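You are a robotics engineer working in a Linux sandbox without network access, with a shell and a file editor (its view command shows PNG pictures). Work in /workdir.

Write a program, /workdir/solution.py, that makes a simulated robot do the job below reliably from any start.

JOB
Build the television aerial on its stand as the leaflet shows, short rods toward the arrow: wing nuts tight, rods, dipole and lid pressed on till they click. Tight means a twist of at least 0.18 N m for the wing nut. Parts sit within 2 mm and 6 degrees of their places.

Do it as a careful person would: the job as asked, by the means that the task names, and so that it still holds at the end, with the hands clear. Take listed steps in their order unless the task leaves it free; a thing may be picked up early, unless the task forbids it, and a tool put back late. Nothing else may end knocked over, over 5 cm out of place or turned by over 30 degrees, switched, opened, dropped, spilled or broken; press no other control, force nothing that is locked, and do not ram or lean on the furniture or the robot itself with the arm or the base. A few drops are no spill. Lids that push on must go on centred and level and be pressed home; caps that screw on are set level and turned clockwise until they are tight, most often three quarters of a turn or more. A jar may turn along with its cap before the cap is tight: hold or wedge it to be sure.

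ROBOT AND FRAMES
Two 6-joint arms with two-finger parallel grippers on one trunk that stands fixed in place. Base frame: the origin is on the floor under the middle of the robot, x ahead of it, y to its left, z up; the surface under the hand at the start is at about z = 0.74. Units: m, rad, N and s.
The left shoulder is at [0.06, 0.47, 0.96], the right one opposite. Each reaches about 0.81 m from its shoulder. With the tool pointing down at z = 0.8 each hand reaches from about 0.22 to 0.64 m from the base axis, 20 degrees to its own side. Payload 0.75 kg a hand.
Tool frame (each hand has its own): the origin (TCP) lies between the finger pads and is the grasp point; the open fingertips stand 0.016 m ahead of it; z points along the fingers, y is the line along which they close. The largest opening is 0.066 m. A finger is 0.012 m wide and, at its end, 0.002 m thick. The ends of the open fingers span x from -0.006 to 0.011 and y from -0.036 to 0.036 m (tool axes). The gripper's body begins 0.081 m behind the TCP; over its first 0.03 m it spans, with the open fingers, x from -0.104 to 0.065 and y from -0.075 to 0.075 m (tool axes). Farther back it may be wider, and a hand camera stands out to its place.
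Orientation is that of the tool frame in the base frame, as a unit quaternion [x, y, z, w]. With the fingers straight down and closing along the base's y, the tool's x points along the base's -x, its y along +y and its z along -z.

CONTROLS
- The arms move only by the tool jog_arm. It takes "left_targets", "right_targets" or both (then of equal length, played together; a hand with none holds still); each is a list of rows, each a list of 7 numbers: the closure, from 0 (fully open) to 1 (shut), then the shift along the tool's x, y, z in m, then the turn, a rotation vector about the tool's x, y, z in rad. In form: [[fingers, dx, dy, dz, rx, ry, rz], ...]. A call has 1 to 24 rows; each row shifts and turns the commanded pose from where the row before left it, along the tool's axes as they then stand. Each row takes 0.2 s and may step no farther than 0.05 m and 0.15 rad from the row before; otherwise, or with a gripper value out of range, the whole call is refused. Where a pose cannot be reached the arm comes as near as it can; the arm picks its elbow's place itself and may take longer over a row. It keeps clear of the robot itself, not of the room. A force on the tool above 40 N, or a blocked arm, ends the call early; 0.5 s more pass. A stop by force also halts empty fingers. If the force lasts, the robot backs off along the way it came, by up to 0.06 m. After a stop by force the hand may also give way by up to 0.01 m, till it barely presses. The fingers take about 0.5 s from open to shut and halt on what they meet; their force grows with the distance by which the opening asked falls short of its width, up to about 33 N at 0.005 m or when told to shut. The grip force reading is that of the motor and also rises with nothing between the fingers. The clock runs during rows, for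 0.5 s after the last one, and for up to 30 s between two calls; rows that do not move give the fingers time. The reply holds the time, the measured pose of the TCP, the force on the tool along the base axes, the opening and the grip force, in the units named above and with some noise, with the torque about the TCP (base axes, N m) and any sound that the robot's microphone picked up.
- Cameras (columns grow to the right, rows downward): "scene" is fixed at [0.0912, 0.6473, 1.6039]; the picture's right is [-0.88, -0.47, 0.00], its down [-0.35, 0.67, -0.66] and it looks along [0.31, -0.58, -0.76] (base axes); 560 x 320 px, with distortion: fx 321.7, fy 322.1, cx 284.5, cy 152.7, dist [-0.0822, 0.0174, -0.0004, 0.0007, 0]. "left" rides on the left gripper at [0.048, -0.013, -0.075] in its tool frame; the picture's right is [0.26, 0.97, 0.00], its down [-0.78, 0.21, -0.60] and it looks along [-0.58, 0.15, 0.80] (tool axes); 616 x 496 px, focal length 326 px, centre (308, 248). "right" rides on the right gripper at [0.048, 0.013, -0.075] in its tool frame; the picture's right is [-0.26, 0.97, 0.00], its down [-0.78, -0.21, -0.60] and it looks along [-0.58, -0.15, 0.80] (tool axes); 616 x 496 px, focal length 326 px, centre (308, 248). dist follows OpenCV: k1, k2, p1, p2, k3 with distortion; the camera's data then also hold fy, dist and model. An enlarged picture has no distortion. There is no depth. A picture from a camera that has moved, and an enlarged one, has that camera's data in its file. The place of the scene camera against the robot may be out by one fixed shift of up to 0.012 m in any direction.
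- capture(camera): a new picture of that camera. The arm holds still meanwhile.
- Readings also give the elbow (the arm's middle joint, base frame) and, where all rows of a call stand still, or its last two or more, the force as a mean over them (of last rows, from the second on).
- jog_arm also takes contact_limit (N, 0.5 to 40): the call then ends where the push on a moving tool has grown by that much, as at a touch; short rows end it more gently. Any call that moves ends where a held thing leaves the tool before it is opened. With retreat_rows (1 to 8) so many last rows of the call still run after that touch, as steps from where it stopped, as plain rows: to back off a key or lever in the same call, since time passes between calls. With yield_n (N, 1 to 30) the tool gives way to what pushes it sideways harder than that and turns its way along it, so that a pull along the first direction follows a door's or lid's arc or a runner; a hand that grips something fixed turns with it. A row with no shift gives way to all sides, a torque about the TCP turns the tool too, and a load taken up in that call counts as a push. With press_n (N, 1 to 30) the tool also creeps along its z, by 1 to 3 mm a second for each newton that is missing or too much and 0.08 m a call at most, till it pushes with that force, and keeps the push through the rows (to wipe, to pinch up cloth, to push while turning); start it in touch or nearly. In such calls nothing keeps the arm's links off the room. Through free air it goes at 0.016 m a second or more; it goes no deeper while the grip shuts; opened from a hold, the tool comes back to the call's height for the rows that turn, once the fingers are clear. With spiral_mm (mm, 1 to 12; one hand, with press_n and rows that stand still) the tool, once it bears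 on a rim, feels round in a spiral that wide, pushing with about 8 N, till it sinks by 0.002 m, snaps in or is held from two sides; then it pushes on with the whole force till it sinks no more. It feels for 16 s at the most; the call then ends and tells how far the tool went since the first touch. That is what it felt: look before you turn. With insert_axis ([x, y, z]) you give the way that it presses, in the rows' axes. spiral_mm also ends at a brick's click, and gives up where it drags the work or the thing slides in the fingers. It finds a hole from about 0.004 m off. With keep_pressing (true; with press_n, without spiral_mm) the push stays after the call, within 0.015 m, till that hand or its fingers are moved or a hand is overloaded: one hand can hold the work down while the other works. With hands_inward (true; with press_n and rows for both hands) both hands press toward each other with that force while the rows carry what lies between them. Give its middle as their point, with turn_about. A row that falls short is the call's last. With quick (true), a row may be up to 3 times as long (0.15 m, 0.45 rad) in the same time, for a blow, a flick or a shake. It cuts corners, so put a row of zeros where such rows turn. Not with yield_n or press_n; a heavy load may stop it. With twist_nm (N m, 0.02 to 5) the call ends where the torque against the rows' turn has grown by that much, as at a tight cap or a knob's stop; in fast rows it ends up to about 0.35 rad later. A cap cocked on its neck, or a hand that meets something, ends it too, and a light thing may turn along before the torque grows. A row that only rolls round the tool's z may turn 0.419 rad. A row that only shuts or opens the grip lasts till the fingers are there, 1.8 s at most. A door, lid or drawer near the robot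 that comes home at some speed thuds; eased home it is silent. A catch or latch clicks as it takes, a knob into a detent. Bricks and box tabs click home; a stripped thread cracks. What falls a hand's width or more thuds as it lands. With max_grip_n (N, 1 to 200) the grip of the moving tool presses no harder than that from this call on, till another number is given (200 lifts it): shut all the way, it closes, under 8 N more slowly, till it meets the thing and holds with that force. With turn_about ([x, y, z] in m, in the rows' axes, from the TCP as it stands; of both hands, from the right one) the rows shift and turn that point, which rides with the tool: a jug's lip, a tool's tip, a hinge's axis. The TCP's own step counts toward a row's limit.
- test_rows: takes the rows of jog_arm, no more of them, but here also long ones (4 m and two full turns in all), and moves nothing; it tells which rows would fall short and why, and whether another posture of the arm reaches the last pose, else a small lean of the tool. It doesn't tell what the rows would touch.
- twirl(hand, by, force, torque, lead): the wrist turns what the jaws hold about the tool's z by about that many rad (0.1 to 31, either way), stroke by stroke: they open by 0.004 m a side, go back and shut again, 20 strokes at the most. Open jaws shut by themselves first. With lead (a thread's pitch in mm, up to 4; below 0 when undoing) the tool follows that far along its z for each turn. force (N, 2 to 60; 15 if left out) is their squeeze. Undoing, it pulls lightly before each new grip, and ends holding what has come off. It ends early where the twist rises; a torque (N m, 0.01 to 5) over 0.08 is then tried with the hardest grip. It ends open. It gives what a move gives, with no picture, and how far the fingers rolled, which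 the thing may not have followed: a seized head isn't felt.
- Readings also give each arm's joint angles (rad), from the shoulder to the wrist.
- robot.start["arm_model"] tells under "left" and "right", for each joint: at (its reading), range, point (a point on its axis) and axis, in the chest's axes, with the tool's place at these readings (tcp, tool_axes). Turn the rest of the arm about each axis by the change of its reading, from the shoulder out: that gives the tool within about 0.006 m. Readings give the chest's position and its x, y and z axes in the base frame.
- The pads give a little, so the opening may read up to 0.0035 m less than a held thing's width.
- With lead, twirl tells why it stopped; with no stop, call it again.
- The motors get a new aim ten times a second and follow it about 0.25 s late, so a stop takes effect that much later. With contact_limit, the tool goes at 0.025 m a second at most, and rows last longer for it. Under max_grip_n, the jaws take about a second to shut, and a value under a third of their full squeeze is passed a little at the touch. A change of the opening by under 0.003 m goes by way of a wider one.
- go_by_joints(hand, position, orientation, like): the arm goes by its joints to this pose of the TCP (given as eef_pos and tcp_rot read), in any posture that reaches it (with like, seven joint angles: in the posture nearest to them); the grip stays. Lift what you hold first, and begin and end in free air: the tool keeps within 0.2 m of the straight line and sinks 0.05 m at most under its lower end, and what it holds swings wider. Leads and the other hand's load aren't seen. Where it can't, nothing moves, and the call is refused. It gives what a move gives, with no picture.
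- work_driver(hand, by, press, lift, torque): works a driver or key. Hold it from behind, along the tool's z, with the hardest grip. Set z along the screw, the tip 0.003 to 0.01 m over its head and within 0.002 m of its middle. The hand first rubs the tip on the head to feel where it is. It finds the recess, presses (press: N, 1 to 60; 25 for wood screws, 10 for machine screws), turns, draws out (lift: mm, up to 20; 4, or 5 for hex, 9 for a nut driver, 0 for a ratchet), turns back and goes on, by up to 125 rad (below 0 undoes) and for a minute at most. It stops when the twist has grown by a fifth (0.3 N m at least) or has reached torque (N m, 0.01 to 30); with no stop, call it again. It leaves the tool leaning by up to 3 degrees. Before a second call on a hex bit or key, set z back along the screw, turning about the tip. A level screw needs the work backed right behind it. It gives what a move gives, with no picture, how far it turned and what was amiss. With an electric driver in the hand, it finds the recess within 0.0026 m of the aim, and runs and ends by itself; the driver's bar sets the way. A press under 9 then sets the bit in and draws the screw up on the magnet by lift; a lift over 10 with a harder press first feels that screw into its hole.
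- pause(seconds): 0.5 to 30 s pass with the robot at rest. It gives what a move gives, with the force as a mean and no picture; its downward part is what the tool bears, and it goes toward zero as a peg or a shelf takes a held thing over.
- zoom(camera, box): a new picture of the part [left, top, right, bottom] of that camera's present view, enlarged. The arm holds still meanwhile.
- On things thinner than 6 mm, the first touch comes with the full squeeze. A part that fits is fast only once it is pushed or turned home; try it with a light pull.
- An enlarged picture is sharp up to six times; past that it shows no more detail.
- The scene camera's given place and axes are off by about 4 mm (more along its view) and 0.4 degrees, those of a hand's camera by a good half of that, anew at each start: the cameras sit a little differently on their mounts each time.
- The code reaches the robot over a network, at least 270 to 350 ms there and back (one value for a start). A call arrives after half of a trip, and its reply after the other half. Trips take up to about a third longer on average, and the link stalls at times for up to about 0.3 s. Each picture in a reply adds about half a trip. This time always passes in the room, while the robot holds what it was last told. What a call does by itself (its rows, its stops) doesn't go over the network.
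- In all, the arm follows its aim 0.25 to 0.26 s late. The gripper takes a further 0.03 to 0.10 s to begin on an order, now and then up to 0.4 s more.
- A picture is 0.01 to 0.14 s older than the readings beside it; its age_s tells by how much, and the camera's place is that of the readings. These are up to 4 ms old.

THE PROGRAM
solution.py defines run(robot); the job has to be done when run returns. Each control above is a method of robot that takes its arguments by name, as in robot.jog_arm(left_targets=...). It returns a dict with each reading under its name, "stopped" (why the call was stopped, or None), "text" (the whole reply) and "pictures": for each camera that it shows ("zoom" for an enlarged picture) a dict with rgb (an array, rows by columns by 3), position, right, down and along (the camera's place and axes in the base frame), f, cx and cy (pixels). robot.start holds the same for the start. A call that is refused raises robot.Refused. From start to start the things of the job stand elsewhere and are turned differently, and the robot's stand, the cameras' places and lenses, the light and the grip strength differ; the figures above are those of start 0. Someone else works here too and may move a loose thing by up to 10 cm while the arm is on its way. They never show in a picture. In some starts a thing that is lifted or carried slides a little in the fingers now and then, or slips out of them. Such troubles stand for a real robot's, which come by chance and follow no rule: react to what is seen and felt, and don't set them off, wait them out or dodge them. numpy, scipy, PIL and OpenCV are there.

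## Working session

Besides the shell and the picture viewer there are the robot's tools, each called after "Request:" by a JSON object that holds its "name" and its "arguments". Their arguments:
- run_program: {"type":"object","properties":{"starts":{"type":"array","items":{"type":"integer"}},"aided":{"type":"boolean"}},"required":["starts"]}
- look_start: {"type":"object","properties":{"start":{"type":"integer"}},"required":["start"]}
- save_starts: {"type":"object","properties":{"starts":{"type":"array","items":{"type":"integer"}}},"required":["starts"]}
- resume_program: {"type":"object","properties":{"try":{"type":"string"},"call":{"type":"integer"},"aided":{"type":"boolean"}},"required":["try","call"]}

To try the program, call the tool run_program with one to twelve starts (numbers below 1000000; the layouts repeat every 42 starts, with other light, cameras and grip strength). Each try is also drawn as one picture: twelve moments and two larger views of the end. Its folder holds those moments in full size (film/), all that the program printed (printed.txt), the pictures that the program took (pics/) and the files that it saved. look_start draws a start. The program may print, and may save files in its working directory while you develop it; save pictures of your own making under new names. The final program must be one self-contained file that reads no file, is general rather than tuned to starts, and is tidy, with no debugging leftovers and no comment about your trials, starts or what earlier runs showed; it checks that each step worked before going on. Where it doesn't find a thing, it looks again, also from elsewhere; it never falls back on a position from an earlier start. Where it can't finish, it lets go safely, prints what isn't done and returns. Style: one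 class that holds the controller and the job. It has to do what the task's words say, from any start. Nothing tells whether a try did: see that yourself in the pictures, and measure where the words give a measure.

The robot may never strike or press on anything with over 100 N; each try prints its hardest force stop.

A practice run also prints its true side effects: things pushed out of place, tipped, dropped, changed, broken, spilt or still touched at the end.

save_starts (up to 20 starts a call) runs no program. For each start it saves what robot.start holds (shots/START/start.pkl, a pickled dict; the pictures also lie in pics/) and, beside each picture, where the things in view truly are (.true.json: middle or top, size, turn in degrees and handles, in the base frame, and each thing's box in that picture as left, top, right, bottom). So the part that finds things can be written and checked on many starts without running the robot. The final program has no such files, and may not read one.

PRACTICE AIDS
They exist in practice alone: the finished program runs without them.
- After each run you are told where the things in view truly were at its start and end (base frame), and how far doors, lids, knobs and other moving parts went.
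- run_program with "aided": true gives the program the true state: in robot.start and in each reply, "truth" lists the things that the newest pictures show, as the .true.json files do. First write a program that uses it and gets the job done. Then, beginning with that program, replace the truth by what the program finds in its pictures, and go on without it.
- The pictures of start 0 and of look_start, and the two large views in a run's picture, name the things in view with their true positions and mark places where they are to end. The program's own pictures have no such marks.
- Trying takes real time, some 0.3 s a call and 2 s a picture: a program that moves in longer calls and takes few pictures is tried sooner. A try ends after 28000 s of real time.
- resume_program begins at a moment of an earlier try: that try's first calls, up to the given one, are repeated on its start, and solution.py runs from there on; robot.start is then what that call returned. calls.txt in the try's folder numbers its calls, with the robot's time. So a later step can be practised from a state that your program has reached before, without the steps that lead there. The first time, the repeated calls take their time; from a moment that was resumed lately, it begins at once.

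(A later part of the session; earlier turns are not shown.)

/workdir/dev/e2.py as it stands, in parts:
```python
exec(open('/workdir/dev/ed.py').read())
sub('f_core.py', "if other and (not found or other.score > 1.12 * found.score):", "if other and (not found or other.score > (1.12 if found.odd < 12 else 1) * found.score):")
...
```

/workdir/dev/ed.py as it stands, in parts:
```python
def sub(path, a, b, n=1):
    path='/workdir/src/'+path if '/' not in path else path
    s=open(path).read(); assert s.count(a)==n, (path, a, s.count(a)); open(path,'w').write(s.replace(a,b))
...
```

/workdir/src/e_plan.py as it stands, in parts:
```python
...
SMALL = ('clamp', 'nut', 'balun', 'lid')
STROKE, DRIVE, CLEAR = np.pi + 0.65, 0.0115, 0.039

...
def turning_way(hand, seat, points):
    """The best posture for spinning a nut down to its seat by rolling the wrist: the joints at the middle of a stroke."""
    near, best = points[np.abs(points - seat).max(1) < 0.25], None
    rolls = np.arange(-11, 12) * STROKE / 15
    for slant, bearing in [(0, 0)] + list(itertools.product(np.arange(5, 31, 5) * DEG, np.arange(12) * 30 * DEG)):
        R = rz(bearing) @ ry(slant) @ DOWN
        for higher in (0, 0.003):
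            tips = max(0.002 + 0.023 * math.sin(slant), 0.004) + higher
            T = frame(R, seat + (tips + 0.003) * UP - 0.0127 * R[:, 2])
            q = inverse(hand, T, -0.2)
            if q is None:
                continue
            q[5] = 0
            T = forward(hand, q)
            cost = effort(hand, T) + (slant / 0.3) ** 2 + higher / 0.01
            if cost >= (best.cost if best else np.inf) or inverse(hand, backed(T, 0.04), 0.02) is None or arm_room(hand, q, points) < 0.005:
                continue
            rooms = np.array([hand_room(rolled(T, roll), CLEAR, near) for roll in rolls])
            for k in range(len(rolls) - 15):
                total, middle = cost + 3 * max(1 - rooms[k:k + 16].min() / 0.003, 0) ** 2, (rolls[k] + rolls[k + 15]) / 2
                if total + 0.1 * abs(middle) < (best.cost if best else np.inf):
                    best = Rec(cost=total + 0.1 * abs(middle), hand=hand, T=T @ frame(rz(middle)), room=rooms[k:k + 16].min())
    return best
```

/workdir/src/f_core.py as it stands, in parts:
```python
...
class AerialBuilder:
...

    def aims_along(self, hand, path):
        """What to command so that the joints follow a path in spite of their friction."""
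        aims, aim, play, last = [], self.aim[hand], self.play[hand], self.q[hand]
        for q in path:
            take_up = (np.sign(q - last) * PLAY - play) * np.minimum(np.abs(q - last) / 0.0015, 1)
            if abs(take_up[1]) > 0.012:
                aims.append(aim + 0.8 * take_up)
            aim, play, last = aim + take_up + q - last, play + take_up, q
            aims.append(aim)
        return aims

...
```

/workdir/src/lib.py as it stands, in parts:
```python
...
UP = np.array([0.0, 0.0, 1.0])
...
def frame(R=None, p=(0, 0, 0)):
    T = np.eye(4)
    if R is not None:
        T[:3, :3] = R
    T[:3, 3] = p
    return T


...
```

```bash
cd /workdir && grep -n -B12 -A28 "stroke 0" runs/028_start3/log.txt | cut -c1-230; grep -n -A32 "def stroke" runs/028_start3/solution.py | head -80; grep -ln "stroke\|twist" runs/0[01]*/printed.txt runs/0[01]*/log.txt runs/02[0-5]*/log.txt 2>/dev/null
```

```text
683-[451]   fit nut 3 BAD score 0.20 odd 2.9 share 1.00 away [-0.   0.4  1.3 -0.3  0.2 16.9]
684-[451]   fit nut 3 BAD score 0.21 odd 0.9 share 1.00 away [ 0.1  0.3  1.5 -0.1 -0.2  1.2]
685-[451]   fit nut 3 ok score 0.47 odd 2.1 share 1.00 away [ 0.1  0.3  1.6 -0.4 -0.3 12.7]
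686-[451]   fit nut 3 ok score 0.47 odd 2.1 share 1.00 away [ 0.1  0.3  1.6 -0.4 -0.3 12.7]
687-[451] NUT nut 3 6.1 False
688-[452]    TRUTH {'name': 'wing nut', 'centre': [0.457, -0.027, 0.85], 'yaw': -179.0, 'tilt': 151, 'foot_top_z': [0.833, 0.867]}
689-[452]    TRUTH {'name': 'wing nut', 'centre': [0.46, 0.0, 0.865], 'yaw': 73.0, 'tilt': 0, 'foot_top_z': [0.856, 0.875]}
690-[454]   fit boom ok score 0.67 odd 0.3 share 0.38 away [ 0.1  0.1 -0.1 -0.   0.   0. ]
691-[454]   fit stand ok score 0.44 odd 4.9 share 0.41 away [-0.4  0.2  0.2  0.   0.3 -0.3]
692-[454]   fit clamp ok score 0.45 odd 3.2 share 0.57 away [ 0.1 -0.3 -0.   0.2 -0.  -0. ]
693-[454]   fit nut 3 ok score 0.46 odd 0.3 share 1.00 away [ 0.1  0.  -0.1  0.2 -0.1 -0. ]
694-[455]    settle [ 0.5  0.4 -0.6] [ 0.2 -0.3 -0.1]
695:[458] stroke 0 twist 0.11 off [ -1.7   4.5   3.2  -0.5  -0.6 106.7] F [-0.7, 2.1, 5.4] M [-0.15, -0.03, 0.09] w 0.0184 2.5 lag [  3.   2. -21.   3.  10. -13.] tool [454.4  -3.2 872.4]
696-[459]    TRUTH {'name': 'wing nut', 'centre': [0.46, 0.0, 0.865], 'yaw': -6.0, 'tilt': 0, 'foot_top_z': [0.856, 0.875]}
697-[461] stroke 1 twist 0.07 off [ -1.5   3.2   3.3  -0.4  -0.6 107.1] F [1.0, 2.6, 2.6] M [-0.13, -0.03, 0.05] w 0.0186 2.2 lag [  2.   2. -22.   2.  11.  -1.] tool [455.4  -4.1 872.2]
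698-[463]    reply jog_arm stopped in row 11 (right hand): the held thing left the tool; the commanded pose is now the measured one ['stopped in row 11 (right hand): the held thing left the tool; the commanded pose is now the meas
699-[463] stroke 2 twist 0.00 off [-0.9  3.5  4.  -0.4 -0.6 98.9] F [0.8, 0.0, 0.7] M [-0.13, 0.07, 0.0] w 0.0177 0.0 lag [0. 0. 0. 0. 0. 0.] tool [454.8  -4.3 871.4]
700-[464] tighten twist 0.05 off [ -1.1   4.    4.   -0.5  -0.5 102.8] F [2.2, 2.1, 0.3] M [-0.15, 0.06, 0.04] w 0.0178 0.1 lag [  0.   0.  -1.   2.  -0. -14.] tool [454.6  -3.8 871.5]
701-[465] tighten twist 0.02 off [ -1.9   4.    4.   -0.8  -0.6 107.3] F [2.5, 4.0, -0.1] M [-0.02, 0.11, 0.05] w 0.0177 0.1 lag [  0.  -0.   1.   4.  -5. -15.] tool [455.   -3.1 871.7]
702-[466] tighten twist 0.07 off [ -1.9   4.1   4.   -0.7  -0.7 111.6] F [-1.1, 0.8, -0.6] M [0.0, -0.02, 0.07] w 0.0182 1.9 lag [  1.  -0.   1.   1.  -5. -18.] tool [454.9  -3.1 871.7]
703-[467] tighten twist 0.08 off [ -2.3   4.5   3.8  -0.8  -0.6 116.1] F [-1.0, -0.9, 0.1] M [-0.07, -0.04, 0.06] w 0.0188 1.9 lag [  2.  -0.   0.   2.  -5. -20.] tool [454.8  -2.6 872. ]
704-[468] tighten twist 0.07 off [ -2.8   4.7   3.8  -1.   -0.6 120.6] F [0.0, 0.5, 1.8] M [-0.06, -0.09, 0.04] w 0.0185 2.0 lag [  1.  -0.  -0.   4.  -7. -23.] tool [454.9  -2.1 872.1]
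705-[469] tighten twist 0.11 off [ -3.3   4.8   3.7  -1.1  -0.6 125.2] F [2.2, 3.9, 2.7] M [-0.17, 0.03, 0.1] w 0.0184 2.0 lag [  2.  -0.  -1.   4.  -8. -22.] tool [455.1  -1.7 872.4]
706-[470] tighten twist 0.09 off [ -3.8   4.9   4.1  -1.4  -0.7 130.1] F [6.8, 8.4, 5.3] M [-0.16, 0.04, 0.08] w 0.0181 1.8 lag [  2.   0.  -0.   4. -12. -17.] tool [455.4  -1.1 872.1]
707-[471] tighten twist 0.08 off [ -4.    5.1   3.8  -1.4  -0.7 134.2] F [-0.4, -0.1, 1.7] M [0.05, -0.2, 0.04] w 0.0181 2.2 lag [  3.  -1.   0.   3. -12. -24.] tool [455.3  -0.9 872.4]
708-[474] travel right 13 spare 0 [13. 15.]
709-[476]   fit boom ok score 0.77 odd 0.3 share 0.33 away [-0.6  0.2  0.1  0.  -0.  -0.1]
710-[476]   fit stand ok score 0.38 odd 0.6 share 0.50 away [-0.2  0.1 -0.1  0.1  0.1 -0.1]
711-[476]   fit clamp ok score 0.37 odd 18.3 share 0.69 away [-0.7 -0.6  0.5  0.2 -0.3  0.1]
712-[476]   fit nut 3 BAD score 0.14 odd 1.8 share 0.91 away [-0.  -0.1 -2.4 -0.9 -0.4  0.1]
713-[476]   fit nut 3 ok score 0.49 odd 5.6 share 1.00 away [-0.2  0.3  2.8  0.7 -0.2 21.9]
714-[476]   fit nut 3 ok score 0.50 odd 2.6 share 1.00 away [-0.   0.4  2.8  0.7 -0.2 -7.9]
715-[476]   fit nut 3 BAD score 0.16 odd 6.0 share 0.90 away [  0.3  -0.8  -1.7  -0.4  -0.6 -19.7]
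716-[476]   fit nut 3 BAD score 0.23 odd 2.6 share 1.00 away [  0.1   0.1   3.   -0.2   0.  -12.7]
717-[476]   fit nut 3 BAD score 0.13 odd 2.6 share 0.92 away [-0.3  0.2 -2.4 -0.  -0.4 13.2]
718-[476]   fit nut 3 BAD score 0.24 odd 1.2 share 1.00 away [ 0.1 -0.2  0.   0.8 -0.3 -6. ]
719-[476]   fit nut 3 ok score 0.49 odd 4.4 share 1.00 away [-0.2  0.3 -0.6  0.8 -0.2 22. ]
720-[476]   fit nut 3 ok score 0.49 odd 1.4 share 1.00 away [-0.   0.3 -0.6  0.7 -0.2 -7.9]
721-[476]   fit nut 3 BAD score 0.24 odd 1.8 share 1.00 away [-0.1  0.1 -0.5 -0.3 -0.1 14.9]
722-[476]   fit nut 3 BAD score 0.23 odd 1.1 share 1.00 away [ -0.    0.   -0.4  -0.2   0.1 -12. ]
723-[476]   fit nut 3 BAD score 0.19 odd 0.8 share 1.00 away [-0.2  0.2  0.  -0.4 -0.3  6.7]
724-[476]   fit nut 3 ok score 0.50 odd 2.6 share 1.00 away [-0.   0.4  2.8  0.7 -0.2 -7.9]
725-[476] NUT nut 3 3.8 False
726-[477]    TRUTH {'name': 'wing nut', 'centre': [0.46, 0.0, 0.864], 'yaw': -38.0, 'tilt': 0, 'foot_top_z': [0.855, 0.874]}
727-[479]   fit boom ok score 0.75 odd 2.2 share 0.37 away [ 0.4  0.4 -0.1 -0.1  0.1 -0. ]
728-[479]   fit stand ok score 0.41 odd 4.3 share 0.40 away [-0.4  0.2  0.   0.   0.4 -0.1]
729-[479]   fit clamp ok score 0.47 odd 18.3 share 0.57 away [-0.6 -0.5  0.4  0.2 -0.3  0. ]
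730-[479]   fit nut 3 ok score 0.47 odd 0.3 share 1.00 away [ 0.  -0.   0.2  0.1  0.1 -0.1]
731-[480]    settle [0.2 0.6 0. ] [ 0.1 -0.1  0.1]
732:[483] stroke 0 twist 0.11 off [ -2.2   4.8   3.2  -0.5  -1.1 106.6] F [3.9, 6.8, 8.0] M [-0.07, -0.1, 0.08] w 0.0193 4.1 lag [  5. -11.  -1.   5. -11. -24.] tool [454.1  -2.2 872.6]
733-[484]    TRUTH {'name': 'wing nut', 'centre': [0.461, 0.001, 0.864], 'yaw': -175.0, 'tilt': 0, 'foot_top_z': [0.854, 0.873]}
734-[486] stroke 1 twist 0.07 off [ -3.1 -18.1  -1.9   0.3  -3.1 108.1] F [12.4, 1.2, 6.3] M [-0.2, 0.09, 0.06] w 0.0173 0.0 lag [-25. -14. -11. -21.  -8. -18.] tool [472.6 -15.9 877.2]
735-[488]    reply jog_arm stopped in row 11 (right hand): the torque grew by the amount asked; the commanded pose is now the measured one ['stopped in row 11 (right hand): the torque grew by the amount asked; the commanded pose i
736-[488] stroke 2 twist -0.03 off [  6.4 -12.4   3.1   2.   -0.8 102.1] F [-6.1, -5.4, 0.6] M [0.05, -0.01, -0.03] w 0.0198 6.3 lag [0. 0. 0. 0. 0. 0.] tool [463.2 -18.9 870. ]
737-[489] tighten twist 0.17 off [  6.8 -12.5   3.    2.2  -0.8 105.2] F [-6.7, -8.3, 0.0] M [-0.01, -0.1, 0.15] w 0.0192 5.7 lag [  0.  -0.  -0.  -2.   3. -24.] tool [463.1 -19.3 870. ]
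738-[490] tighten twist 0.21 off [  7.2 -12.9   3.1   2.3  -0.9 109.5] F [0.1, -1.1, 6.6] M [-0.24, 0.17, 0.21] w 0.0196 6.6 lag [ -0.   0.  -0.  -3.   5. -29.] tool [463.2 -19.9 869.9]
739-[491] tighten twist 0.24 off [  7.9 -13.4   2.9   2.5  -0.8 113.9] F [-8.6, -9.6, -0.1] M [-0.13, -0.12, 0.2] w 0.0197 6.3 lag [ -1.  -0.   0.  -3.   8. -33.] tool [463.2 -20.7 869.9]
740-[492] tighten twist 0.34 off [  8.2 -13.9   3.2   2.6  -0.9 118.4] F [-2.0, -5.5, 7.1] M [-0.23, 0.15, 0.34] w 0.0202 7.9 lag [ -2.   0.   0.  -3.   9. -37.] tool [463.5 -21.2 869.4]
741-[493] tighten twist 0.42 off [  9.  -14.3   2.8   2.9  -1.  122.5] F [-11.3, -13.3, 1.6] M [-0.17, -0.05, 0.4] w 0.0204 9.2 lag [ -2.  -1.   2.  -5.  12. -43.] tool [463.3 -22.1 869.6]
742-[496] travel right 12 spare 0 [19. 20.]
743-[498]   fit boom ok score 0.33 odd 9.3 share 0.41 away [-0.9 -3.1 -0.3 -0.1  0.2 -0.7]
744-[498]   fit stand BAD score 0.22 odd 17.0 share 0.48 away [-0.1  0.7  0.3 -0.7 -0.   0.1]
745-[498]   fit clamp BAD score 0.25 odd 11.2 share 0.73 away [ 0.3  0.7  0.6 -0.2  0.1 -0.2]
746-[498]   fit nut 3 BAD score 0.12 odd 1.8 share 1.00 away [-0.7 -0.4  0.2 -0.4 -0.3 -3.4]
747-[498]   fit nut 3 BAD score 0.08 odd 4.2 share 1.00 away [-0.9 -0.8 -0.4  0.   0.  -5.3]
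748-[498]   fit nut 3 BAD score 0.05 odd 0.6 share 1.00 away [-0.4  0.2 -0.2 -0.3 -0.1  2.3]
749-[498]   fit nut 3 BAD score 0.15 odd 16.0 share 0.91 away [ 1.2 -2.4 -1.1  0.8  0.6  3.9]
750-[498]   fit nut 3 BAD score 0.07 odd 1.9 share 1.00 away [ 0.3 -0.3  1.9 -0.   0.5 -9.8]
751-[498]   fit nut 3 BAD score 0.06 odd 2.0 share 1.00 away [ 0.1  0.8  0.3 -0.8  0.   0.9]
752-[498]   fit nut 3 BAD score 0.12 odd 0.9 share 1.00 away [-0.2 -0.3 -1.8 -0.1 -0.1  0.9]
753-[498]   fit nut 3 BAD score 0.08 odd 7.8 share 1.00 away [-0.9 -1.1 -3.1  0.3  0.1 -6.1]
754-[498]   fit nut 3 BAD score 0.06 odd 3.5 share 1.00 away [-1.   0.4 -0.1 -0.4 -0.6  7.5]
755-[498]   fit nut 3 BAD score 0.07 odd 5.6 share 1.00 away [ 0.6 -0.8 -4.   0.4  0.9 -4.4]
756-[498]   fit nut 3 BAD score 0.06 odd 5.6 share 1.00 away [-0.3  1.5  0.4 -0.4 -0.4  0.1]
757-[498]   fit nut 3 BAD score 0.06 odd 3.4 share 1.00 away [-0.1  0.7 -2.8 -0.7  0.   0.6]
758-[498] NUT nut 3 None True
759-[499]    TRUTH {'name': 'wing nut', 'centre': [0.458, -0.008, 0.863], 'yaw': -14.0, 'tilt': 0, 'foot_top_z': [0.854, 0.873]}
760-[499] travel right 12 spare 0 [30. 30.]
runs/012_start2/log.txt
runs/016_start2/log.txt
runs/017_start2/log.txt
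runs/018_start2/log.txt
```

```bash
cd /workdir && cat src/t6.py src/t7.py | head -100; sed -n 160,192p runs/032_start3/trace.txt | cut -c1-220
```

```text
exec(open('/workdir/src/tcommon.py').read())
def wiggle(b, h, radius=0.0015, n=8, sink=0.0):
    J = np.diag([1, 1, 1, 0.01, 0.01, 0.01]) @ adjoint(shift(*PAD)) @ jacobian(h, b.q[h]); R = b.pose(h)[:3, :3]
    path = []
    for k in range(n + 1):
        a = 2 * np.pi * k / (n - 1); d = np.array([np.cos(a), np.sin(a), 0]) * radius * (k < n) - UP * sink * min(1, (k + 1) / 3)
        path.append(b.q[h] + np.insert(np.linalg.lstsq(np.delete(J, 1, 1), np.r_[R.T @ d, 0, 0, 0], rcond=None)[0], 1, 0))
    b.follow(h, path)
def stroke(b, h, A, angle, sink, closure=None, **o):
    T = b.pose(h); n = int(np.ceil(abs(angle) / 0.14))
    path = [b.joints_for(h, A @ frame(rz(-angle * k / n), (0, 0, -sink * k / n)) @ inv(A) @ T) for k in range(1, n + 1)]
    turns = np.array(path)[:, 1] - b.q[h][1]
    if np.abs(turns).max() < 0.03:
        out = []
        for q, amount in zip(path, turns):
            J = np.diag([1, 1, 1, 0.01, 0.01, 0.01]) @ adjoint(shift(*PAD)) @ jacobian(h, q)
            out.append(q + amount * np.insert(np.linalg.lstsq(np.delete(J, 1, 1), J[:, 1], rcond=None)[0], 1, -1))
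        path = out
    q0, a0 = b.q[h].copy(), b.aim[h].copy(); aims = b.aims_along(h, path)
    ok = b.follow(h, path, closure, **o)
    log('turns', np.abs(turns).max().round(3), len(aims), 'dq wanted', ((path[-1] - q0) * 1e3).round(0), 'daim', ((aims[-1] - a0) * 1e3).round(0), ((b.aim[h] - a0) * 1e3).round(0), 'dq', ((b.q[h] - q0) * 1e3).round(0))
    return ok
def run(robot):
    b = start(robot); h = 'left'
    if not hasattr(b, 'stage'):
        pick(b, h, 'boom', grip_pose([13, 0, 8], 0.), 0.015)
        place(b, h, 'boom', 'stand', shift(-0.0101, 0, 0.0858), 0.0262); b.tie('boom', 'stand', shift(-0.0101, 0, 0.0858), spread(.4, .4, .2, .5, .2, .6))
        pick(b, h, 'clamp', grip_pose([0, 0, 8], 0.), 0.022)
        place(b, h, 'clamp', 'boom', shift(0, 0, 0.006), 0.0112, ('stand',), 0.022); b.stage = 1; b.checkpoint('clamp')
        pick(b, h, 'nut 2', grip_pose([0, 0, 11], np.pi / 2), 0.032); b.checkpoint('nut held')
        best = min(np.arange(0, 6.28, 0.05), key=lambda a: abs(((q := b.joints_for(h, b.pose('boom') @ frame(rz(a), (-0.025, 0, 0.024)) @ inv(b.nodes['nut 2'].T))) is None) * 100 or q[5] - 1.6))
        b.rel = frame(rz(best), (-0.025, 0, 0.018))
        goal = hover(b, h, 'nut 2', 'boom', b.rel, 0.0072, ('clamp', 'stand')); b.checkpoint('hover')
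        b.glide(h, goal(0.005)); state(b, h, f'down {where(b, "nut 2", "boom", b.rel)}'); show_truth(b, h, 'nut')
        wiggle(b, h, sink=0.002); state(b, h, f'wiggled {where(b, "nut 2", "boom", b.rel)}'); show_truth(b, h, 'nut')
        b.loosen('nut 2', spread(1, 1, 1, 3, 3, 3)); v = b.picture(h)
        for n in ('clamp', 'boom', 'nut 2'): b.locate(v, n)
        log('at', where(b, 'nut 2', 'boom', b.rel)); b.checkpoint('nut set')
    A = b.pose('boom') @ shift(-0.025, 0, 0.018)
    for k in range(3):
        log('q', b.q[h])
        ok = stroke(b, h, A, np.pi, 0.001, twist_nm=0.25); state(b, h, f'stroke {k} {ok}')
        T = b.pose(h)
        b.set_fingers(h, 0.05); stroke(b, h, A, -np.pi, 0.0); state(b, h, 'back')
        b.set_fingers(h, 0); state(b, h, 'gripped')
    b.picture(h)
exec(open('/workdir/src/tcommon.py').read())
def wiggle(b, h, radius=0.0015, n=8, sink=0.0):
    J = np.diag([1, 1, 1, 0.01, 0.01, 0.01]) @ adjoint(shift(*PAD)) @ jacobian(h, b.q[h]); R = b.pose(h)[:3, :3]
    path = []
    for k in range(n + 1):
        a = 2 * np.pi * k / (n - 1); d = np.array([np.cos(a), np.sin(a), 0]) * radius * (k < n) - UP * sink * min(1, (k + 1) / 3)
        path.append(b.q[h] + np.insert(np.linalg.lstsq(np.delete(J, 1, 1), np.r_[R.T @ d, 0, 0, 0], rcond=None)[0], 1, 0))
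    b.follow(h, path)

def frozen(b, h, path, limit=0.03):
    turns = np.array(path)[:, 1] - b.q[h][1]
    if np.abs(turns).max() > limit: return path
    out = []
    for q, amount in zip(path, turns):
        J = np.diag([1, 1, 1, 0.01, 0.01, 0.01]) @ adjoint(shift(*PAD)) @ jacobian(h, q)
        out.append(q + amount * np.insert(np.linalg.lstsq(np.delete(J, 1, 1), J[:, 1], rcond=None)[0], 1, -1))
    return out
def stroke(b, h, A, G, a0, a1, z0, z1, closure=None, **o):
    n = int(np.ceil(abs(a1 - a0) / 0.145)); at = lambda s: A @ frame(rz(a0 + s * (a1 - a0)), (0, 0, z0 + s * (z1 - z0))) @ G
    path = [b.joints_for(h, at(k / n)) for k in range(1, n + 1)]
    path = frozen(b, h, path); path[0] = b.q[h] + np.clip(path[0] - b.q[h], -0.1, 0.1)
    ok = b.follow(h, path, closure, **o); log('   off', mm(offset(at(1), b.pose(h))))
    return ok
def run(robot):
    b = start(robot); h = 'left'; nut = 'nut 2'
    T = lambda: show_truth(b, h, 'nut', above=0.8)
    if not hasattr(b, 'rel'):
        G = grip_pose([0, 0, 5], np.pi)
        pick(b, h, nut, grip_pose([0, 0, 5], 0. if b.joints_for(h, b.pose(nut) @ grip_pose([0, 0, 5], 0.)) is not None else np.pi), 0.0145); b.checkpoint('nut held')
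        best = min(np.arange(0, 6.28, 0.05), key=lambda a: abs(((q := b.joints_for(h, b.pose('boom') @ frame(rz(a), (-0.025, 0, 0.024)) @ inv(b.nodes[nut].T))) is None) * 100 or q[5] - 1.6))
        b.rel = frame(rz(best), (-0.025, 0, 0.018))
        goal = hover(b, h, nut, 'boom', b.rel, 0.0072, ('clamp', 'stand')); b.checkpoint('hover')
        b.glide(h, goal(0.005)); state(b, h, f'down {where(b, nut, "boom", b.rel)}'); T()
        wiggle(b, h, sink=0.002); state(b, h, f'wiggled {where(b, nut, "boom", b.rel)}'); T()
        b.loosen(nut, spread(1, 1, 1, 3, 3, 3)); v = b.picture(h)
        for n in ('clamp', 'boom', nut): b.locate(v, n)
        log('at', where(b, nut, 'boom', b.rel)); b.checkpoint('nut set')
    A = b.pose('boom') @ b.rel; G = inv(b.nodes[nut].T); z = 0.005
    for k in range(14):
        ok = stroke(b, h, A, G, 0, -np.pi, z, max(z - 0.0005, 0), twist_nm=0.25); state(b, h, f'stroke {k} {ok}'); T()
        if not ok: break
        z = max(z - 0.0005, 0)
        if k == 0: G = grip_pose([0, 0, 6], round(heading(G @ inv(frame(DOWN))) / np.pi) * np.pi)
        b.set_fingers(h, 0.042); stroke(b, h, A, G, -np.pi, 0, z, z); b.set_fingers(h, 0); state(b, h, 'gripped')
        if b.width(h) < 0.005: break
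    b.picture(h); b.checkpoint('end')
160 capture {'camera': 'right'} None None None None None None
161 jog_arm {'right_targets': 2} 388.8 [0.461, -0.005, 0.8848] [0.817, 0.843, 0.0, 0.859, 0.14, 1.176, -0.026] [-6.6, -7.3, 0.5] [-0.09, 0.12, 0.0] 0.0391
162 jog_arm {'right_targets': 1} 389.9 [0.4624, -0.0037, 0.8797] [0.819, 0.857, 0.0, 0.848, 0.134, 1.173, -0.028] [-6.2, -7.5, -0.5] [-0.05, 0.09, 0.04] 0.0391
163 jog_arm {'right_targets': 5, 'quick': True} 391.8 [0.4633, -0.0061, 0.8787] [0.812, 0.859, 0.0, 0.846, 0.145, 1.18, 1.314] [-0.3, 1.0, 1.0] [0.04, -0.12, -0.03] 0.0391
164 jog_arm {'right_targets': 9, 'quick': True} 394.5 [0.4562, -0.0044, 0.8781] [0.826, 0.86, 0.0, 0.843, 0.134, 1.201, -1.803] [1.6, 2.4, 1.5] [-0.09, 0.07, 0.01] 0.0391
165 jog_arm {'right_targets': 10, 'quick': True, 'twist_nm': 0.3} 397.5 [0.4638, -0.0099, 0.8782] [0.808, 0.862, 0.0, 0.841, 0.14, 1.199, 1.513] [0.5, -0.3, 1.8] [-0.05, -0.13, -0.01] 0.0142
166 jog_arm {'right_targets': 9, 'quick': True} 400.4 [0.457, -0.0007, 0.883] [0.827, 0.862, 0.0, 0.827, 0.138, 1.203, -1.59] [-0.7, -0.9, 0.7] [0.04, -0.05, -0.03] 0.0393
167 jog_arm {'right_targets': 9, 'quick': True, 'twist_nm': 0.3} 403.3 [0.4636, -0.0094, 0.8841] [0.808, 0.852, 0.0, 0.843, 0.143, 1.199, 1.515] [-0.5, 0.2, 5.9] [0.11, -0.19, -0.01] 0.0113
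168 jog_arm {'right_targets': 9, 'quick': True} 406.4 [0.4526, -0.0047, 0.8721] [0.829, 0.86, 0.0, 0.864, 0.136, 1.19, -1.6] [-3.7, -4.1, 0.5] [-0.02, 0.01, -0.01] 0.0393
169 jog_arm {'right_targets': 9, 'quick': True, 'twist_nm': 0.3} 409.6 [0.466, -0.01, 0.877] [0.806, 0.867, 0.0, 0.836, 0.141, 1.196, 1.513] [3.5, 1.6, 8.8] [-0.18, -0.05, 0.05] 0.0144
170 jog_arm {'right_targets': 9, 'quick': True} 412.5 [0.4559, -0.0, 0.8809] [0.829, 0.866, 0.0, 0.826, 0.136, 1.203, -1.585] [4.1, 3.0, 0.8] [-0.03, -0.02, 0.0] 0.0394
171 jog_arm {'right_targets': 9, 'quick': True, 'twist_nm': 0.3} 415.6 [0.463, -0.009, 0.8828] [0.808, 0.86, 0.0, 0.827, 0.145, 1.215, 1.527] [2.7, 4.6, 5.1] [0.04, -0.16, 0.01] 0.0116
172 jog_arm {'right_targets': 9, 'quick': True} 418.6 [0.4544, -0.0035, 0.8773] [0.827, 0.86, 0.0, 0.846, 0.134, 1.199, -1.595] [1.5, 1.9, 2.3] [0.01, 0.06, 0.0] 0.0391
173 jog_arm {'right_targets': 9, 'quick': True, 'twist_nm': 0.3} 421.5 [0.4626, -0.0093, 0.8795] [0.81, 0.86, 0.0, 0.838, 0.143, 1.206, 1.52] [-5.9, -5.6, 1.1] [0.03, -0.14, 0.04] 0.012
174 jog_arm {'right_targets': 9, 'quick': True} 424.3 [0.4583, -0.0029, 0.8799] [0.824, 0.862, 0.0, 0.836, 0.134, 1.196, -1.585] [0.1, 0.3, 0.0] [0.04, -0.09, 0.02] 0.0389
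175 jog_arm {'right_targets': 9, 'quick': True, 'twist_nm': 0.3} 427.7 [0.4634, -0.0079, 0.8824] [0.81, 0.859, 0.0, 0.836, 0.143, 1.201, 1.525] [1.8, 2.3, 2.8] [0.0, -0.04, 0.02] 0.0111
176 jog_arm {'right_targets': 9, 'quick': True} 430.6 [0.4559, -0.0036, 0.8779] [0.826, 0.859, 0.0, 0.848, 0.134, 1.194, -1.593] [1.1, 2.5, 0.8] [-0.09, 0.04, 0.01] 0.0391
177 jog_arm {'right_targets': 9, 'quick': True, 'twist_nm': 0.3} 432.6 [0.4574, -0.0004, 0.8815] [0.827, 0.859, 0.0, 0.84, 0.136, 1.187, -0.833] [-1.5, -0.4, -0.5] [0.07, -0.09, 0.01] 0.011
178 jog_arm {'right_targets': 2, 'quick': True} 433.8 [0.4587, -0.0008, 0.8816] [0.826, 0.859, 0.0, 0.84, 0.138, 1.183, -0.691] [3.2, 4.0, 2.6] [-0.11, 0.11, 0.0] 0.0109
179 jog_arm {'right_targets': 2, 'quick': True} 435.1 [0.4597, -0.0005, 0.8812] [0.824, 0.857, 0.0, 0.845, 0.14, 1.173, -0.538] [0.4, 1.9, 3.2] [-0.01, -0.05, 0.03] 0.0112
180 jog_arm {'right_targets': 2, 'quick': True} 436.5 [0.4602, -0.0011, 0.882] [0.824, 0.857, 0.0, 0.843, 0.136, 1.176, -0.377] [3.5, 6.4, 6.1] [-0.06, -0.02, 0.04] 0.011
181 jog_arm {'right_targets': 2, 'quick': True} 437.7 [0.4612, -0.0012, 0.8824] [0.822, 0.857, 0.0, 0.843, 0.138, 1.173, -0.225] [-0.1, 2.9, 4.9] [-0.09, -0.14, 0.05] 0.011
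182 jog_arm {'right_targets': 2, 'quick': True} 439.1 [0.4619, -0.0013, 0.8826] [0.82, 0.857, 0.0, 0.843, 0.138, 1.171, -0.066] [6.6, 10.3, 8.1] [-0.21, -0.02, 0.08] 0.0107
183 jog_arm {'right_targets': 6, 'quick': True, 'twist_nm': 0.3} 441.2 [0.4646, -0.0091, 0.8817] [0.808, 0.852, 0.0, 0.85, 0.143, 1.185, 1.536] [5.7, 10.0, 8.7] [0.11, -0.17, 0.01] 0.011
184 jog_arm {'right_targets': 9, 'quick': True} 444.1 [0.4565, -0.0103, 0.8745] [0.819, 0.852, 0.0, 0.873, 0.133, 1.192, -1.578] [-5.7, -5.7, -0.4] [0.1, -0.11, -0.04] 0.0387
185 jog_arm {'right_targets': 9, 'quick': True, 'twist_nm': 0.3} 447.0 [0.4627, -0.0097, 0.8793] [0.808, 0.852, 0.0, 0.857, 0.143, 1.187, 1.522] [-2.2, -1.7, 3.4] [-0.06, -0.04, 0.07] 0.012
186 jog_arm {'right_targets': 9, 'quick': True} 449.9 [0.458, -0.0016, 0.8797] [0.826, 0.852, 0.0, 0.857, 0.134, 1.171, -1.588] [-0.9, -0.5, -0.1] [0.03, -0.09, 0.0] 0.0391
187 jog_arm {'right_targets': 9, 'quick': True, 'twist_nm': 0.3} 452.8 [0.4667, -0.0053, 0.8833] [0.81, 0.852, 0.0, 0.85, 0.141, 1.164, 1.513] [8.2, 9.0, 1.4] [0.19, -0.27, -0.05] 0.0107
188 jog_arm {'right_targets': 9, 'quick': True} 455.6 [0.4526, -0.0061, 0.8801] [0.827, 0.845, 0.0, 0.867, 0.136, 1.197, -1.599] [-3.5, -3.2, 0.4] [0.1, -0.07, -0.03] 0.0388
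189 jog_arm {'right_targets': 9, 'quick': True, 'twist_nm': 0.3} 459.0 [0.4666, -0.0166, 0.8798] [0.799, 0.84, 0.0, 0.88, 0.138, 1.178, 1.517] [-1.1, -5.3, 12.3] [-0.27, 0.23, 0.17] 0.0132
190 jog_arm {'right_targets': 1} 460.2 [0.4642, -0.0119, 0.8801] [0.805, 0.838, 0.0, 0.883, 0.145, 1.164, 1.52] [1.7, 1.1, 2.1] [-0.11, 0.09, 0.05] 0.0394
191 jog_arm {'right_targets': 4} 461.9 [0.459, -0.0159, 0.905] [0.805, 0.794, 0.0, 0.883, 0.147, 1.213, 1.525] [8.2, 7.8, -0.4] [0.12, -0.07, 0.0] 0.0394
192 jog_arm {'right_targets': 8, 'quick': True} 464.4 [0.4557, -0.0102, 0.9171] [0.819, 0.785, 0.0, 0.859, 0.134, 1.23, -0.023] [3.8, 4.2, -0.8] [-0.07, 0.06, -0.01] 0.0394
```

```bash
cd /workdir && grep -h "stroke\|twist\|tight\|TRUTH\|off" runs/017_start2/log.txt | cut -c1-200 | head -50; echo ......; grep -h "stroke\|twist\|tight\|TRUTH\|off" runs/018_start2/log.txt | cut -c1-200 | head -70; tail -32 runs/018_start2/solution.py
```

```text
[94] stroke 0 True F [5.6, -6.7, 0.5] M [0.16, 0.15, 0.01] w 0.0305 32.9 lag [ 4.  8. -0.  3. -8.  5.] tool [457.1 148.  878.8]
[98] stroke 1 True F [0.7, 0.5, 2.7] M [-0.03, -0.11, 0.01] w 0.0306 33.0 lag [ 1. 12.  5. -4. -1. 13.] tool [458.9 149.7 874.3]
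[102] stroke 2 True F [5.4, -2.6, 4.1] M [0.16, 0.04, 0.04] w 0.0292 33.1 lag [ 0. 18.  2. -5. -1.  6.] tool [460.3 150.5 871.6]
......
[89]    TRUTH {'name': 'wing nut', 'centre': [0.461, 0.15, 0.868], 'yaw': 56.0, 'tilt': 1, 'foot_top_z': [0.858, 0.877]}
[91]    TRUTH {'name': 'wing nut', 'centre': [0.46, 0.15, 0.865], 'yaw': 52.0, 'tilt': 0, 'foot_top_z': [0.856, 0.875]}
[93]    off [-1.4 -0.5 -0.4 -0.5 -0.3 -0.2]
[93] stroke 0 True F [2.8, -3.1, 12.8] M [0.08, 0.12, 0.06] w 0.0139 32.7 lag [ 0.  1. -1.  4.  0.  7.] tool [457.  146.2 871. ]
[94]    TRUTH {'name': 'wing nut', 'centre': [0.46, 0.15, 0.865], 'yaw': -125.0, 'tilt': 0, 'foot_top_z': [0.855, 0.874]}
[96]    off [-2.1 -2.4  0.5  0.2 -0.1  0.1]
[98]    off [-3.5  0.4  1.4  0.4 -0.3 -0.3]
[98] stroke 1 True F [-4.0, 0.5, 7.3] M [-0.09, -0.02, 0.1] w 0.0138 33.1 lag [ 3. 12.  0.  7.  5. 14.] tool [456.8 145.4 871.6]
[99]    TRUTH {'name': 'wing nut', 'centre': [0.461, 0.15, 0.864], 'yaw': 56.0, 'tilt': 0, 'foot_top_z': [0.855, 0.874]}
[101]    off [-2.5 -3.3 -0.5  0.1  0.3 -0.2]
[103]    off [-3.3  0.2  0.9  0.6 -0.1 -0.3]
[103] stroke 2 True F [-2.2, -0.8, 4.5] M [-0.16, -0.05, 0.06] w 0.0138 32.8 lag [ 1. 15.  3.  5.  0. 10.] tool [456.8 145.7 871.6]
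[104]    TRUTH {'name': 'wing nut', 'centre': [0.461, 0.15, 0.864], 'yaw': -124.0, 'tilt': 0, 'foot_top_z': [0.854, 0.873]}
[106]    off [-0.6 -3.2 -1.8 -0.1 -0.   0.1]
[108]    off [-1.7  0.4 -1.1  0.5 -0.1 -0.2]
[108] stroke 3 True F [-3.4, 1.7, -0.2] M [-0.17, -0.22, 0.03] w 0.0136 33.0 lag [-0. 11.  1.  6.  0.  7.] tool [457.8 147.  873.1]
[109]    TRUTH {'name': 'wing nut', 'centre': [0.461, 0.15, 0.863], 'yaw': 58.0, 'tilt': 0, 'foot_top_z': [0.854, 0.873]}
[111]    off [-1.7  0.9  1.2 -0.8 -0.   0.3]
[113]    off [-3.2  0.4  1.2  0.4  0.1 -0.1]
[113] stroke 4 True F [-0.8, -1.5, 5.9] M [-0.12, -0.07, 0.05] w 0.0136 33.5 lag [ 3. 14.  8.  3. -6. 12.] tool [457.  145.7 870.3]
[114]    TRUTH {'name': 'wing nut', 'centre': [0.461, 0.15, 0.863], 'yaw': -121.0, 'tilt': 0, 'foot_top_z': [0.853, 0.872]}
[116]    off [-2.4 -3.3 -3.3 -0.1  0.  -0.4]
[118]    off [-2.7  0.4 -1.1  0.2 -0.1 -0.2]
[118] stroke 5 True F [-1.2, -1.2, 5.9] M [-0.09, -0.14, 0.06] w 0.013 33.4 lag [ 2. 10.  2.  4. -4.  8.] tool [457.3 146.1 872.1]
[119]    TRUTH {'name': 'wing nut', 'centre': [0.461, 0.15, 0.862], 'yaw': 77.0, 'tilt': 0, 'foot_top_z': [0.853, 0.872]}
[121]    off [-1.5  0.9  0.9 -0.5  0.1 -0.2]
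[123]    off [-2.9  0.3  0.6  0.3 -0.1  0.4]
[123] stroke 6 True F [-3.1, 0.7, -0.2] M [-0.21, -0.22, 0.0] w 0.0131 32.5 lag [ 2. 13.  6.  4. -5.  0.] tool [457.1 146.  869.9]
[124]    TRUTH {'name': 'wing nut', 'centre': [0.461, 0.15, 0.862], 'yaw': -102.0, 'tilt': 0, 'foot_top_z': [0.852, 0.871]}
[126]    off [-1.3 -3.6 -2.2  0.2  0.1 -0.4]
[128]    off [-1.6  0.6 -0.6  0.3  0.1 -0.2]
[128] stroke 7 True F [-1.9, 0.7, 5.6] M [-0.1, -0.15, 0.02] w 0.0128 33.3 lag [ 1. 12. -0.  1. -0.  9.] tool [458.1 147.  870.7]
[129]    TRUTH {'name': 'wing nut', 'centre': [0.461, 0.15, 0.861], 'yaw': 79.0, 'tilt': 0, 'foot_top_z': [0.852, 0.871]}
[131]    off [-1.7  0.9  1.5 -0.6  0.2  0.1]
[133]    off [-2.5  0.3  1.3  0.3  0.3 -0.2]
[133] stroke 8 True F [1.4, -2.5, 5.2] M [-0.14, -0.11, 0.02] w 0.013 33.1 lag [ 2. 16.  6.  0. -6. 15.] tool [457.3 146.3 868.2]
[134]    TRUTH {'name': 'wing nut', 'centre': [0.461, 0.15, 0.861], 'yaw': -101.0, 'tilt': 0, 'foot_top_z': [0.851, 0.87]}
[136]    off [-2.1 -3.1 -2.5 -0.1  0.  -0.2]
[138]    off [-1.6  0.4 -1.1  0.1  0.2 -0.3]
[138] stroke 9 True F [-1.1, 1.0, 4.1] M [-0.16, -0.12, 0.01] w 0.0131 33.0 lag [ 0. 11.  3. -0. -5. 13.] tool [457.9 147.  870.1]
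[139]    TRUTH {'name': 'wing nut', 'centre': [0.461, 0.15, 0.86], 'yaw': 79.0, 'tilt': 0, 'foot_top_z': [0.851, 0.87]}
[141]    off [-0.2  0.5  0.4 -0.3  0.3  0.3]
[143]    off [-1.2  0.5  0.8  0.3  0.  -0.4]
[143] stroke 10 True F [-5.6, 4.4, 0.0] M [-0.18, -0.09, 0.05] w 0.0132 32.8 lag [-1. 16.  8.  3. -0. 13.] tool [458.2 147.3 868.2]
[144]    TRUTH {'name': 'wing nut', 'centre': [0.462, 0.15, 0.86], 'yaw': -101.0, 'tilt': 0, 'foot_top_z': [0.85, 0.869]}
[146]    off [-0.9 -1.6 -0.9 -0.4  0.   0.1]
[148]    off [-1.4  0.2 -0.4  0.3 -0.1  0. ]
[148] stroke 11 True F [-3.8, 2.7, 0.7] M [-0.22, -0.23, 0.04] w 0.0131 33.3 lag [-0. 13.  4.  1. -6.  6.] tool [457.9 147.3 869.4]
[149]    TRUTH {'name': 'wing nut', 'centre': [0.461, 0.15, 0.859], 'yaw': 79.0, 'tilt': 0, 'foot_top_z': [0.85, 0.869]}
[151]    off [-1.5  1.5  1.2 -0.8 -0.  -0.2]
[153]    off [   6.3    2.8    1.3   -0.3   -0.1 -128.2]
[153] stroke 12 False F [0.8, -0.5, 1.0] M [0.1, 0.01, 0.02] w 0.0132 33.2 lag [0. 0. 0. 0. 0. 0.] tool [464.4 152.2 867.8]
[154]    TRUTH {'name': 'wing nut', 'centre': [0.461, 0.15, 0.859], 'yaw': 31.0, 'tilt': 0, 'foot_top_z': [0.85, 0.869]}
        J = np.diag([1, 1, 1, 0.01, 0.01, 0.01]) @ adjoint(shift(*PAD)) @ jacobian(h, q)
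        out.append(q + amount * np.insert(np.linalg.lstsq(np.delete(J, 1, 1), J[:, 1], rcond=None)[0], 1, -1))
    return out
def stroke(b, h, A, G, a0, a1, z0, z1, closure=None, **o):
    n = int(np.ceil(abs(a1 - a0) / 0.145)); at = lambda s: A @ frame(rz(a0 + s * (a1 - a0)), (0, 0, z0 + s * (z1 - z0))) @ G
    path = [b.joints_for(h, at(k / n)) for k in range(1, n + 1)]
    path = frozen(b, h, path); path[0] = b.q[h] + np.clip(path[0] - b.q[h], -0.1, 0.1)
    ok = b.follow(h, path, closure, **o); log('   off', mm(offset(at(1), b.pose(h))))
    return ok
def run(robot):
    b = start(robot); h = 'left'; nut = 'nut 2'
    T = lambda: show_truth(b, h, 'nut', above=0.8)
    if not hasattr(b, 'rel'):
        G = grip_pose([0, 0, 5], np.pi)
        pick(b, h, nut, grip_pose([0, 0, 5], 0. if b.joints_for(h, b.pose(nut) @ grip_pose([0, 0, 5], 0.)) is not None else np.pi), 0.0145); b.checkpoint('nut held')
        best = min(np.arange(0, 6.28, 0.05), key=lambda a: abs(((q := b.joints_for(h, b.pose('boom') @ frame(rz(a), (-0.025, 0, 0.024)) @ inv(b.nodes[nut].T))) is None) * 100 or q[5] - 1.6))
        b.rel = frame(rz(best), (-0.025, 0, 0.018))
        goal = hover(b, h, nut, 'boom', b.rel, 0.0072, ('clamp', 'stand')); b.checkpoint('hover')
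        b.glide(h, goal(0.005)); state(b, h, f'down {where(b, nut, "boom", b.rel)}'); T()
        wiggle(b, h, sink=0.002); state(b, h, f'wiggled {where(b, nut, "boom", b.rel)}'); T()
        b.loosen(nut, spread(1, 1, 1, 3, 3, 3)); v = b.picture(h)
        for n in ('clamp', 'boom', nut): b.locate(v, n)
        log('at', where(b, nut, 'boom', b.rel)); b.checkpoint('nut set')
    A = b.pose('boom') @ b.rel; G = inv(b.nodes[nut].T); z = 0.005
    for k in range(14):
        ok = stroke(b, h, A, G, 0, -np.pi, z, max(z - 0.0005, 0), twist_nm=0.25); state(b, h, f'stroke {k} {ok}'); T()
        if not ok: break
        z = max(z - 0.0005, 0)
        if k == 0: G = grip_pose([0, 0, 6], round(heading(G @ inv(frame(DOWN))) / np.pi) * np.pi)
        b.set_fingers(h, 0.042); stroke(b, h, A, G, -np.pi, 0, z, z); b.set_fingers(h, 0); state(b, h, 'gripped')
        if b.width(h) < 0.005: break
    b.picture(h); b.checkpoint('end')
```

```bash
cd /workdir && cat dev/ed.py && python - <<'EOF'
exec(open('/workdir/dev/ed.py').read())
sub('src/e_plan.py', "STROKE, DRIVE, CLEAR = np.pi + 0.65, 0.0115, 0.039", "STROKE, DRIVE, CLEAR = np.pi + 0.65, 0.018, 0.042")
sub('src/e_plan.py', """            tips = max(0.002 + 0.023 * math.sin(slant), 0.004) + higher
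            T = frame(R, seat + (tips + 0.003) * UP - 0.0127 * R[:, 2])
""", """            tips = max(0.002 + 0.023 * math.sin(slant), 0.007) + higher
            T = frame(R, seat + 0.014 * UP - (0.0157 - (0.014 - tips) / math.cos(slant)) * R[:, 2])
""")
sub('src/f_core.py', '''    def aims_along(self, hand, path):
        """What to command so that the joints follow a path in spite of their friction."""
        aims, aim, play, last = [], self.aim[hand], self.play[hand], self.q[hand]
''', '''    def aims_along(self, hand, path, start=None):
        """What to command so that the joints follow a path, from a start or from where they are, in spite of their friction."""
        aims, aim, play, last = [], self.aim[hand], self.play[hand], self.q[hand] if start is None else start
''')
EOF
cat dev/p3.py; cat dev/p1.py; cat dev/s1all.sh; ls dev
```

```text
def sub(path, a, b, n=1):
    path='/workdir/src/'+path if '/' not in path else path
    s=open(path).read(); assert s.count(a)==n, (path, a, s.count(a)); open(path,'w').write(s.replace(a,b))
def between(path, a, b, new):
    path='/workdir/src/'+path if '/' not in path else path
    s=open(path).read(); i=s.index(a); j=s.index(b,i) if b else len(s); open(path,'w').write(s[:i]+new+s[j:])
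import sys
exec(open('/workdir/dev/p1.py').read().split("for n in map")[0])
for n in map(int,sys.argv[1:]):
    b=fake(n); out=[]; t0=time.process_time()
    S = b.pose('stand') @ LEAFLET[0].seats[0]
    b.steps[2:4] = sorted(b.steps[2:4], key=lambda s: abs((S @ s.seats[0])[1, 3]))
    for i,step in enumerate(b.steps[:6]):
        k=step.kind if step.kind in SINGLE else f'nut x{i}'
        if step.kind=='nut':
            seat=(b.pose('boom')@lifted(step.seats[0],-THREAD))[:3,3]
            ws=[w for w in (turning_way(h,seat,b.obstacles(b.layout())) for h in HANDS) if w]
            w=min(ws,key=lambda w:w.cost,default=None)
            out.append('NONE' if not w else f'{seat[:2].round(2)} {w.hand[0]} c{w.cost:.1f} room {w.room*1e3:.1f} lean {lean(w.T)/DEG:.0f} q3 {inverse(w.hand,w.T)[2]:.2f} |')
        b.add(k,None,b.pose(step.on)@lifted(step.seats[0],-THREAD*(step.kind=='nut')),spread(1,1,1,1,1,1),kind=step.kind); b.mounted.append(k)
    print(n,f'{time.process_time()-t0:.1f}s',*out,flush=True)
import sys
exec(open('/workdir/dev/layouts.py').read().split("if __name__")[0])
def fake(n):
    b=AerialBuilder.__new__(AerialBuilder); b.nodes={}; b.P=np.zeros((0,0)); from_truth(b,things(n)); b.mounted=[]; b.steps=list(LEAFLET)
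    S=b.pose('stand'); b.add('mat',None,shift(S[0,3]-0.035,S[1,3],MAT),spread(1,1,1,1,1,1)); return b
for n in map(int,sys.argv[1:]):
    b=fake(n); t0=time.process_time(); out=[]
    for step in LEAFLET:
        t1=time.process_time(); b.transfers=0
        if not [k for k,v in b.nodes.items() if v.kind==step.kind and k not in b.mounted]:
            k=step.kind if step.kind in SINGLE else f'{step.kind} x{len(b.mounted)}'
        else:
            for tries in range(4):
                k,w=b.best_way(step)
                if not w:
                    out.append(f'{step.kind} NONE'); k=[k for k,v in b.nodes.items() if v.kind==step.kind and k not in b.mounted][0]; break
                if w.stage is None:
                    moved=False
                    for o in list(b.nodes):
                        if o not in b.mounted and o not in ('stand',k):
                            c=b.clearing(o,k)
                            if c: b.nodes[o].T=c.stage.lands; out.append(f'PRE {o} {c.hand[0]}{c.skew if any(c.skew) else ""} {c.cost:.0f}'); moved=True
                    out.append(f'{step.kind[:4]} {w.hand[0]} {w.cost:.1f}'); break
                b.nodes[k].T=w.stage.lands; b.transfers+=1; out.append(f'({w.hand[0]}{w.skew if any(w.skew) else ""} {w.cost:.0f})')
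        if time.process_time()-t1>8: out[-1]+=f'[{time.process_time()-t1:.0f}s]'
        b.add(k,None,b.pose(step.on)@step.seats[0],spread(1,1,1,1,1,1),kind=step.kind); b.mounted.append(k)
    print(n,f'{time.process_time()-t0:.0f}s',' '.join(out),flush=True)
cd /workdir; export OMP_NUM_THREADS=1 OPENBLAS_NUM_THREADS=1; ./src/mk.sh t10.py; python dev/s1.py 0 1 2 6 7 9 > tmp/o1 2>&1 &  python dev/s1.py 10 12 13 14 16 19 > tmp/o2 2>&1; wait; cat tmp/o1 tmp/o2
P.json
e1.py
e2.py
ed.py
ex.py
exp1.py
exp2.py
exp3.py
exp4.py
exp5.py
hand.py
k1.py
k2.py
k3.py
k4.py
k5.py
kin.py
layouts.py
look1.py
m1.py
m2.py
m3.py
m4.py
m5.py
n1.py
p1.py
p2.py
p3.py
plot.py
r31.py
r31b.py
s1.py
s1all.sh
s2.py
s3.py
s4.py
s5.py
s6.py
s7.py
s8.py
s9.py
shapes.py
sheet.py
tool.py
vis.py
```

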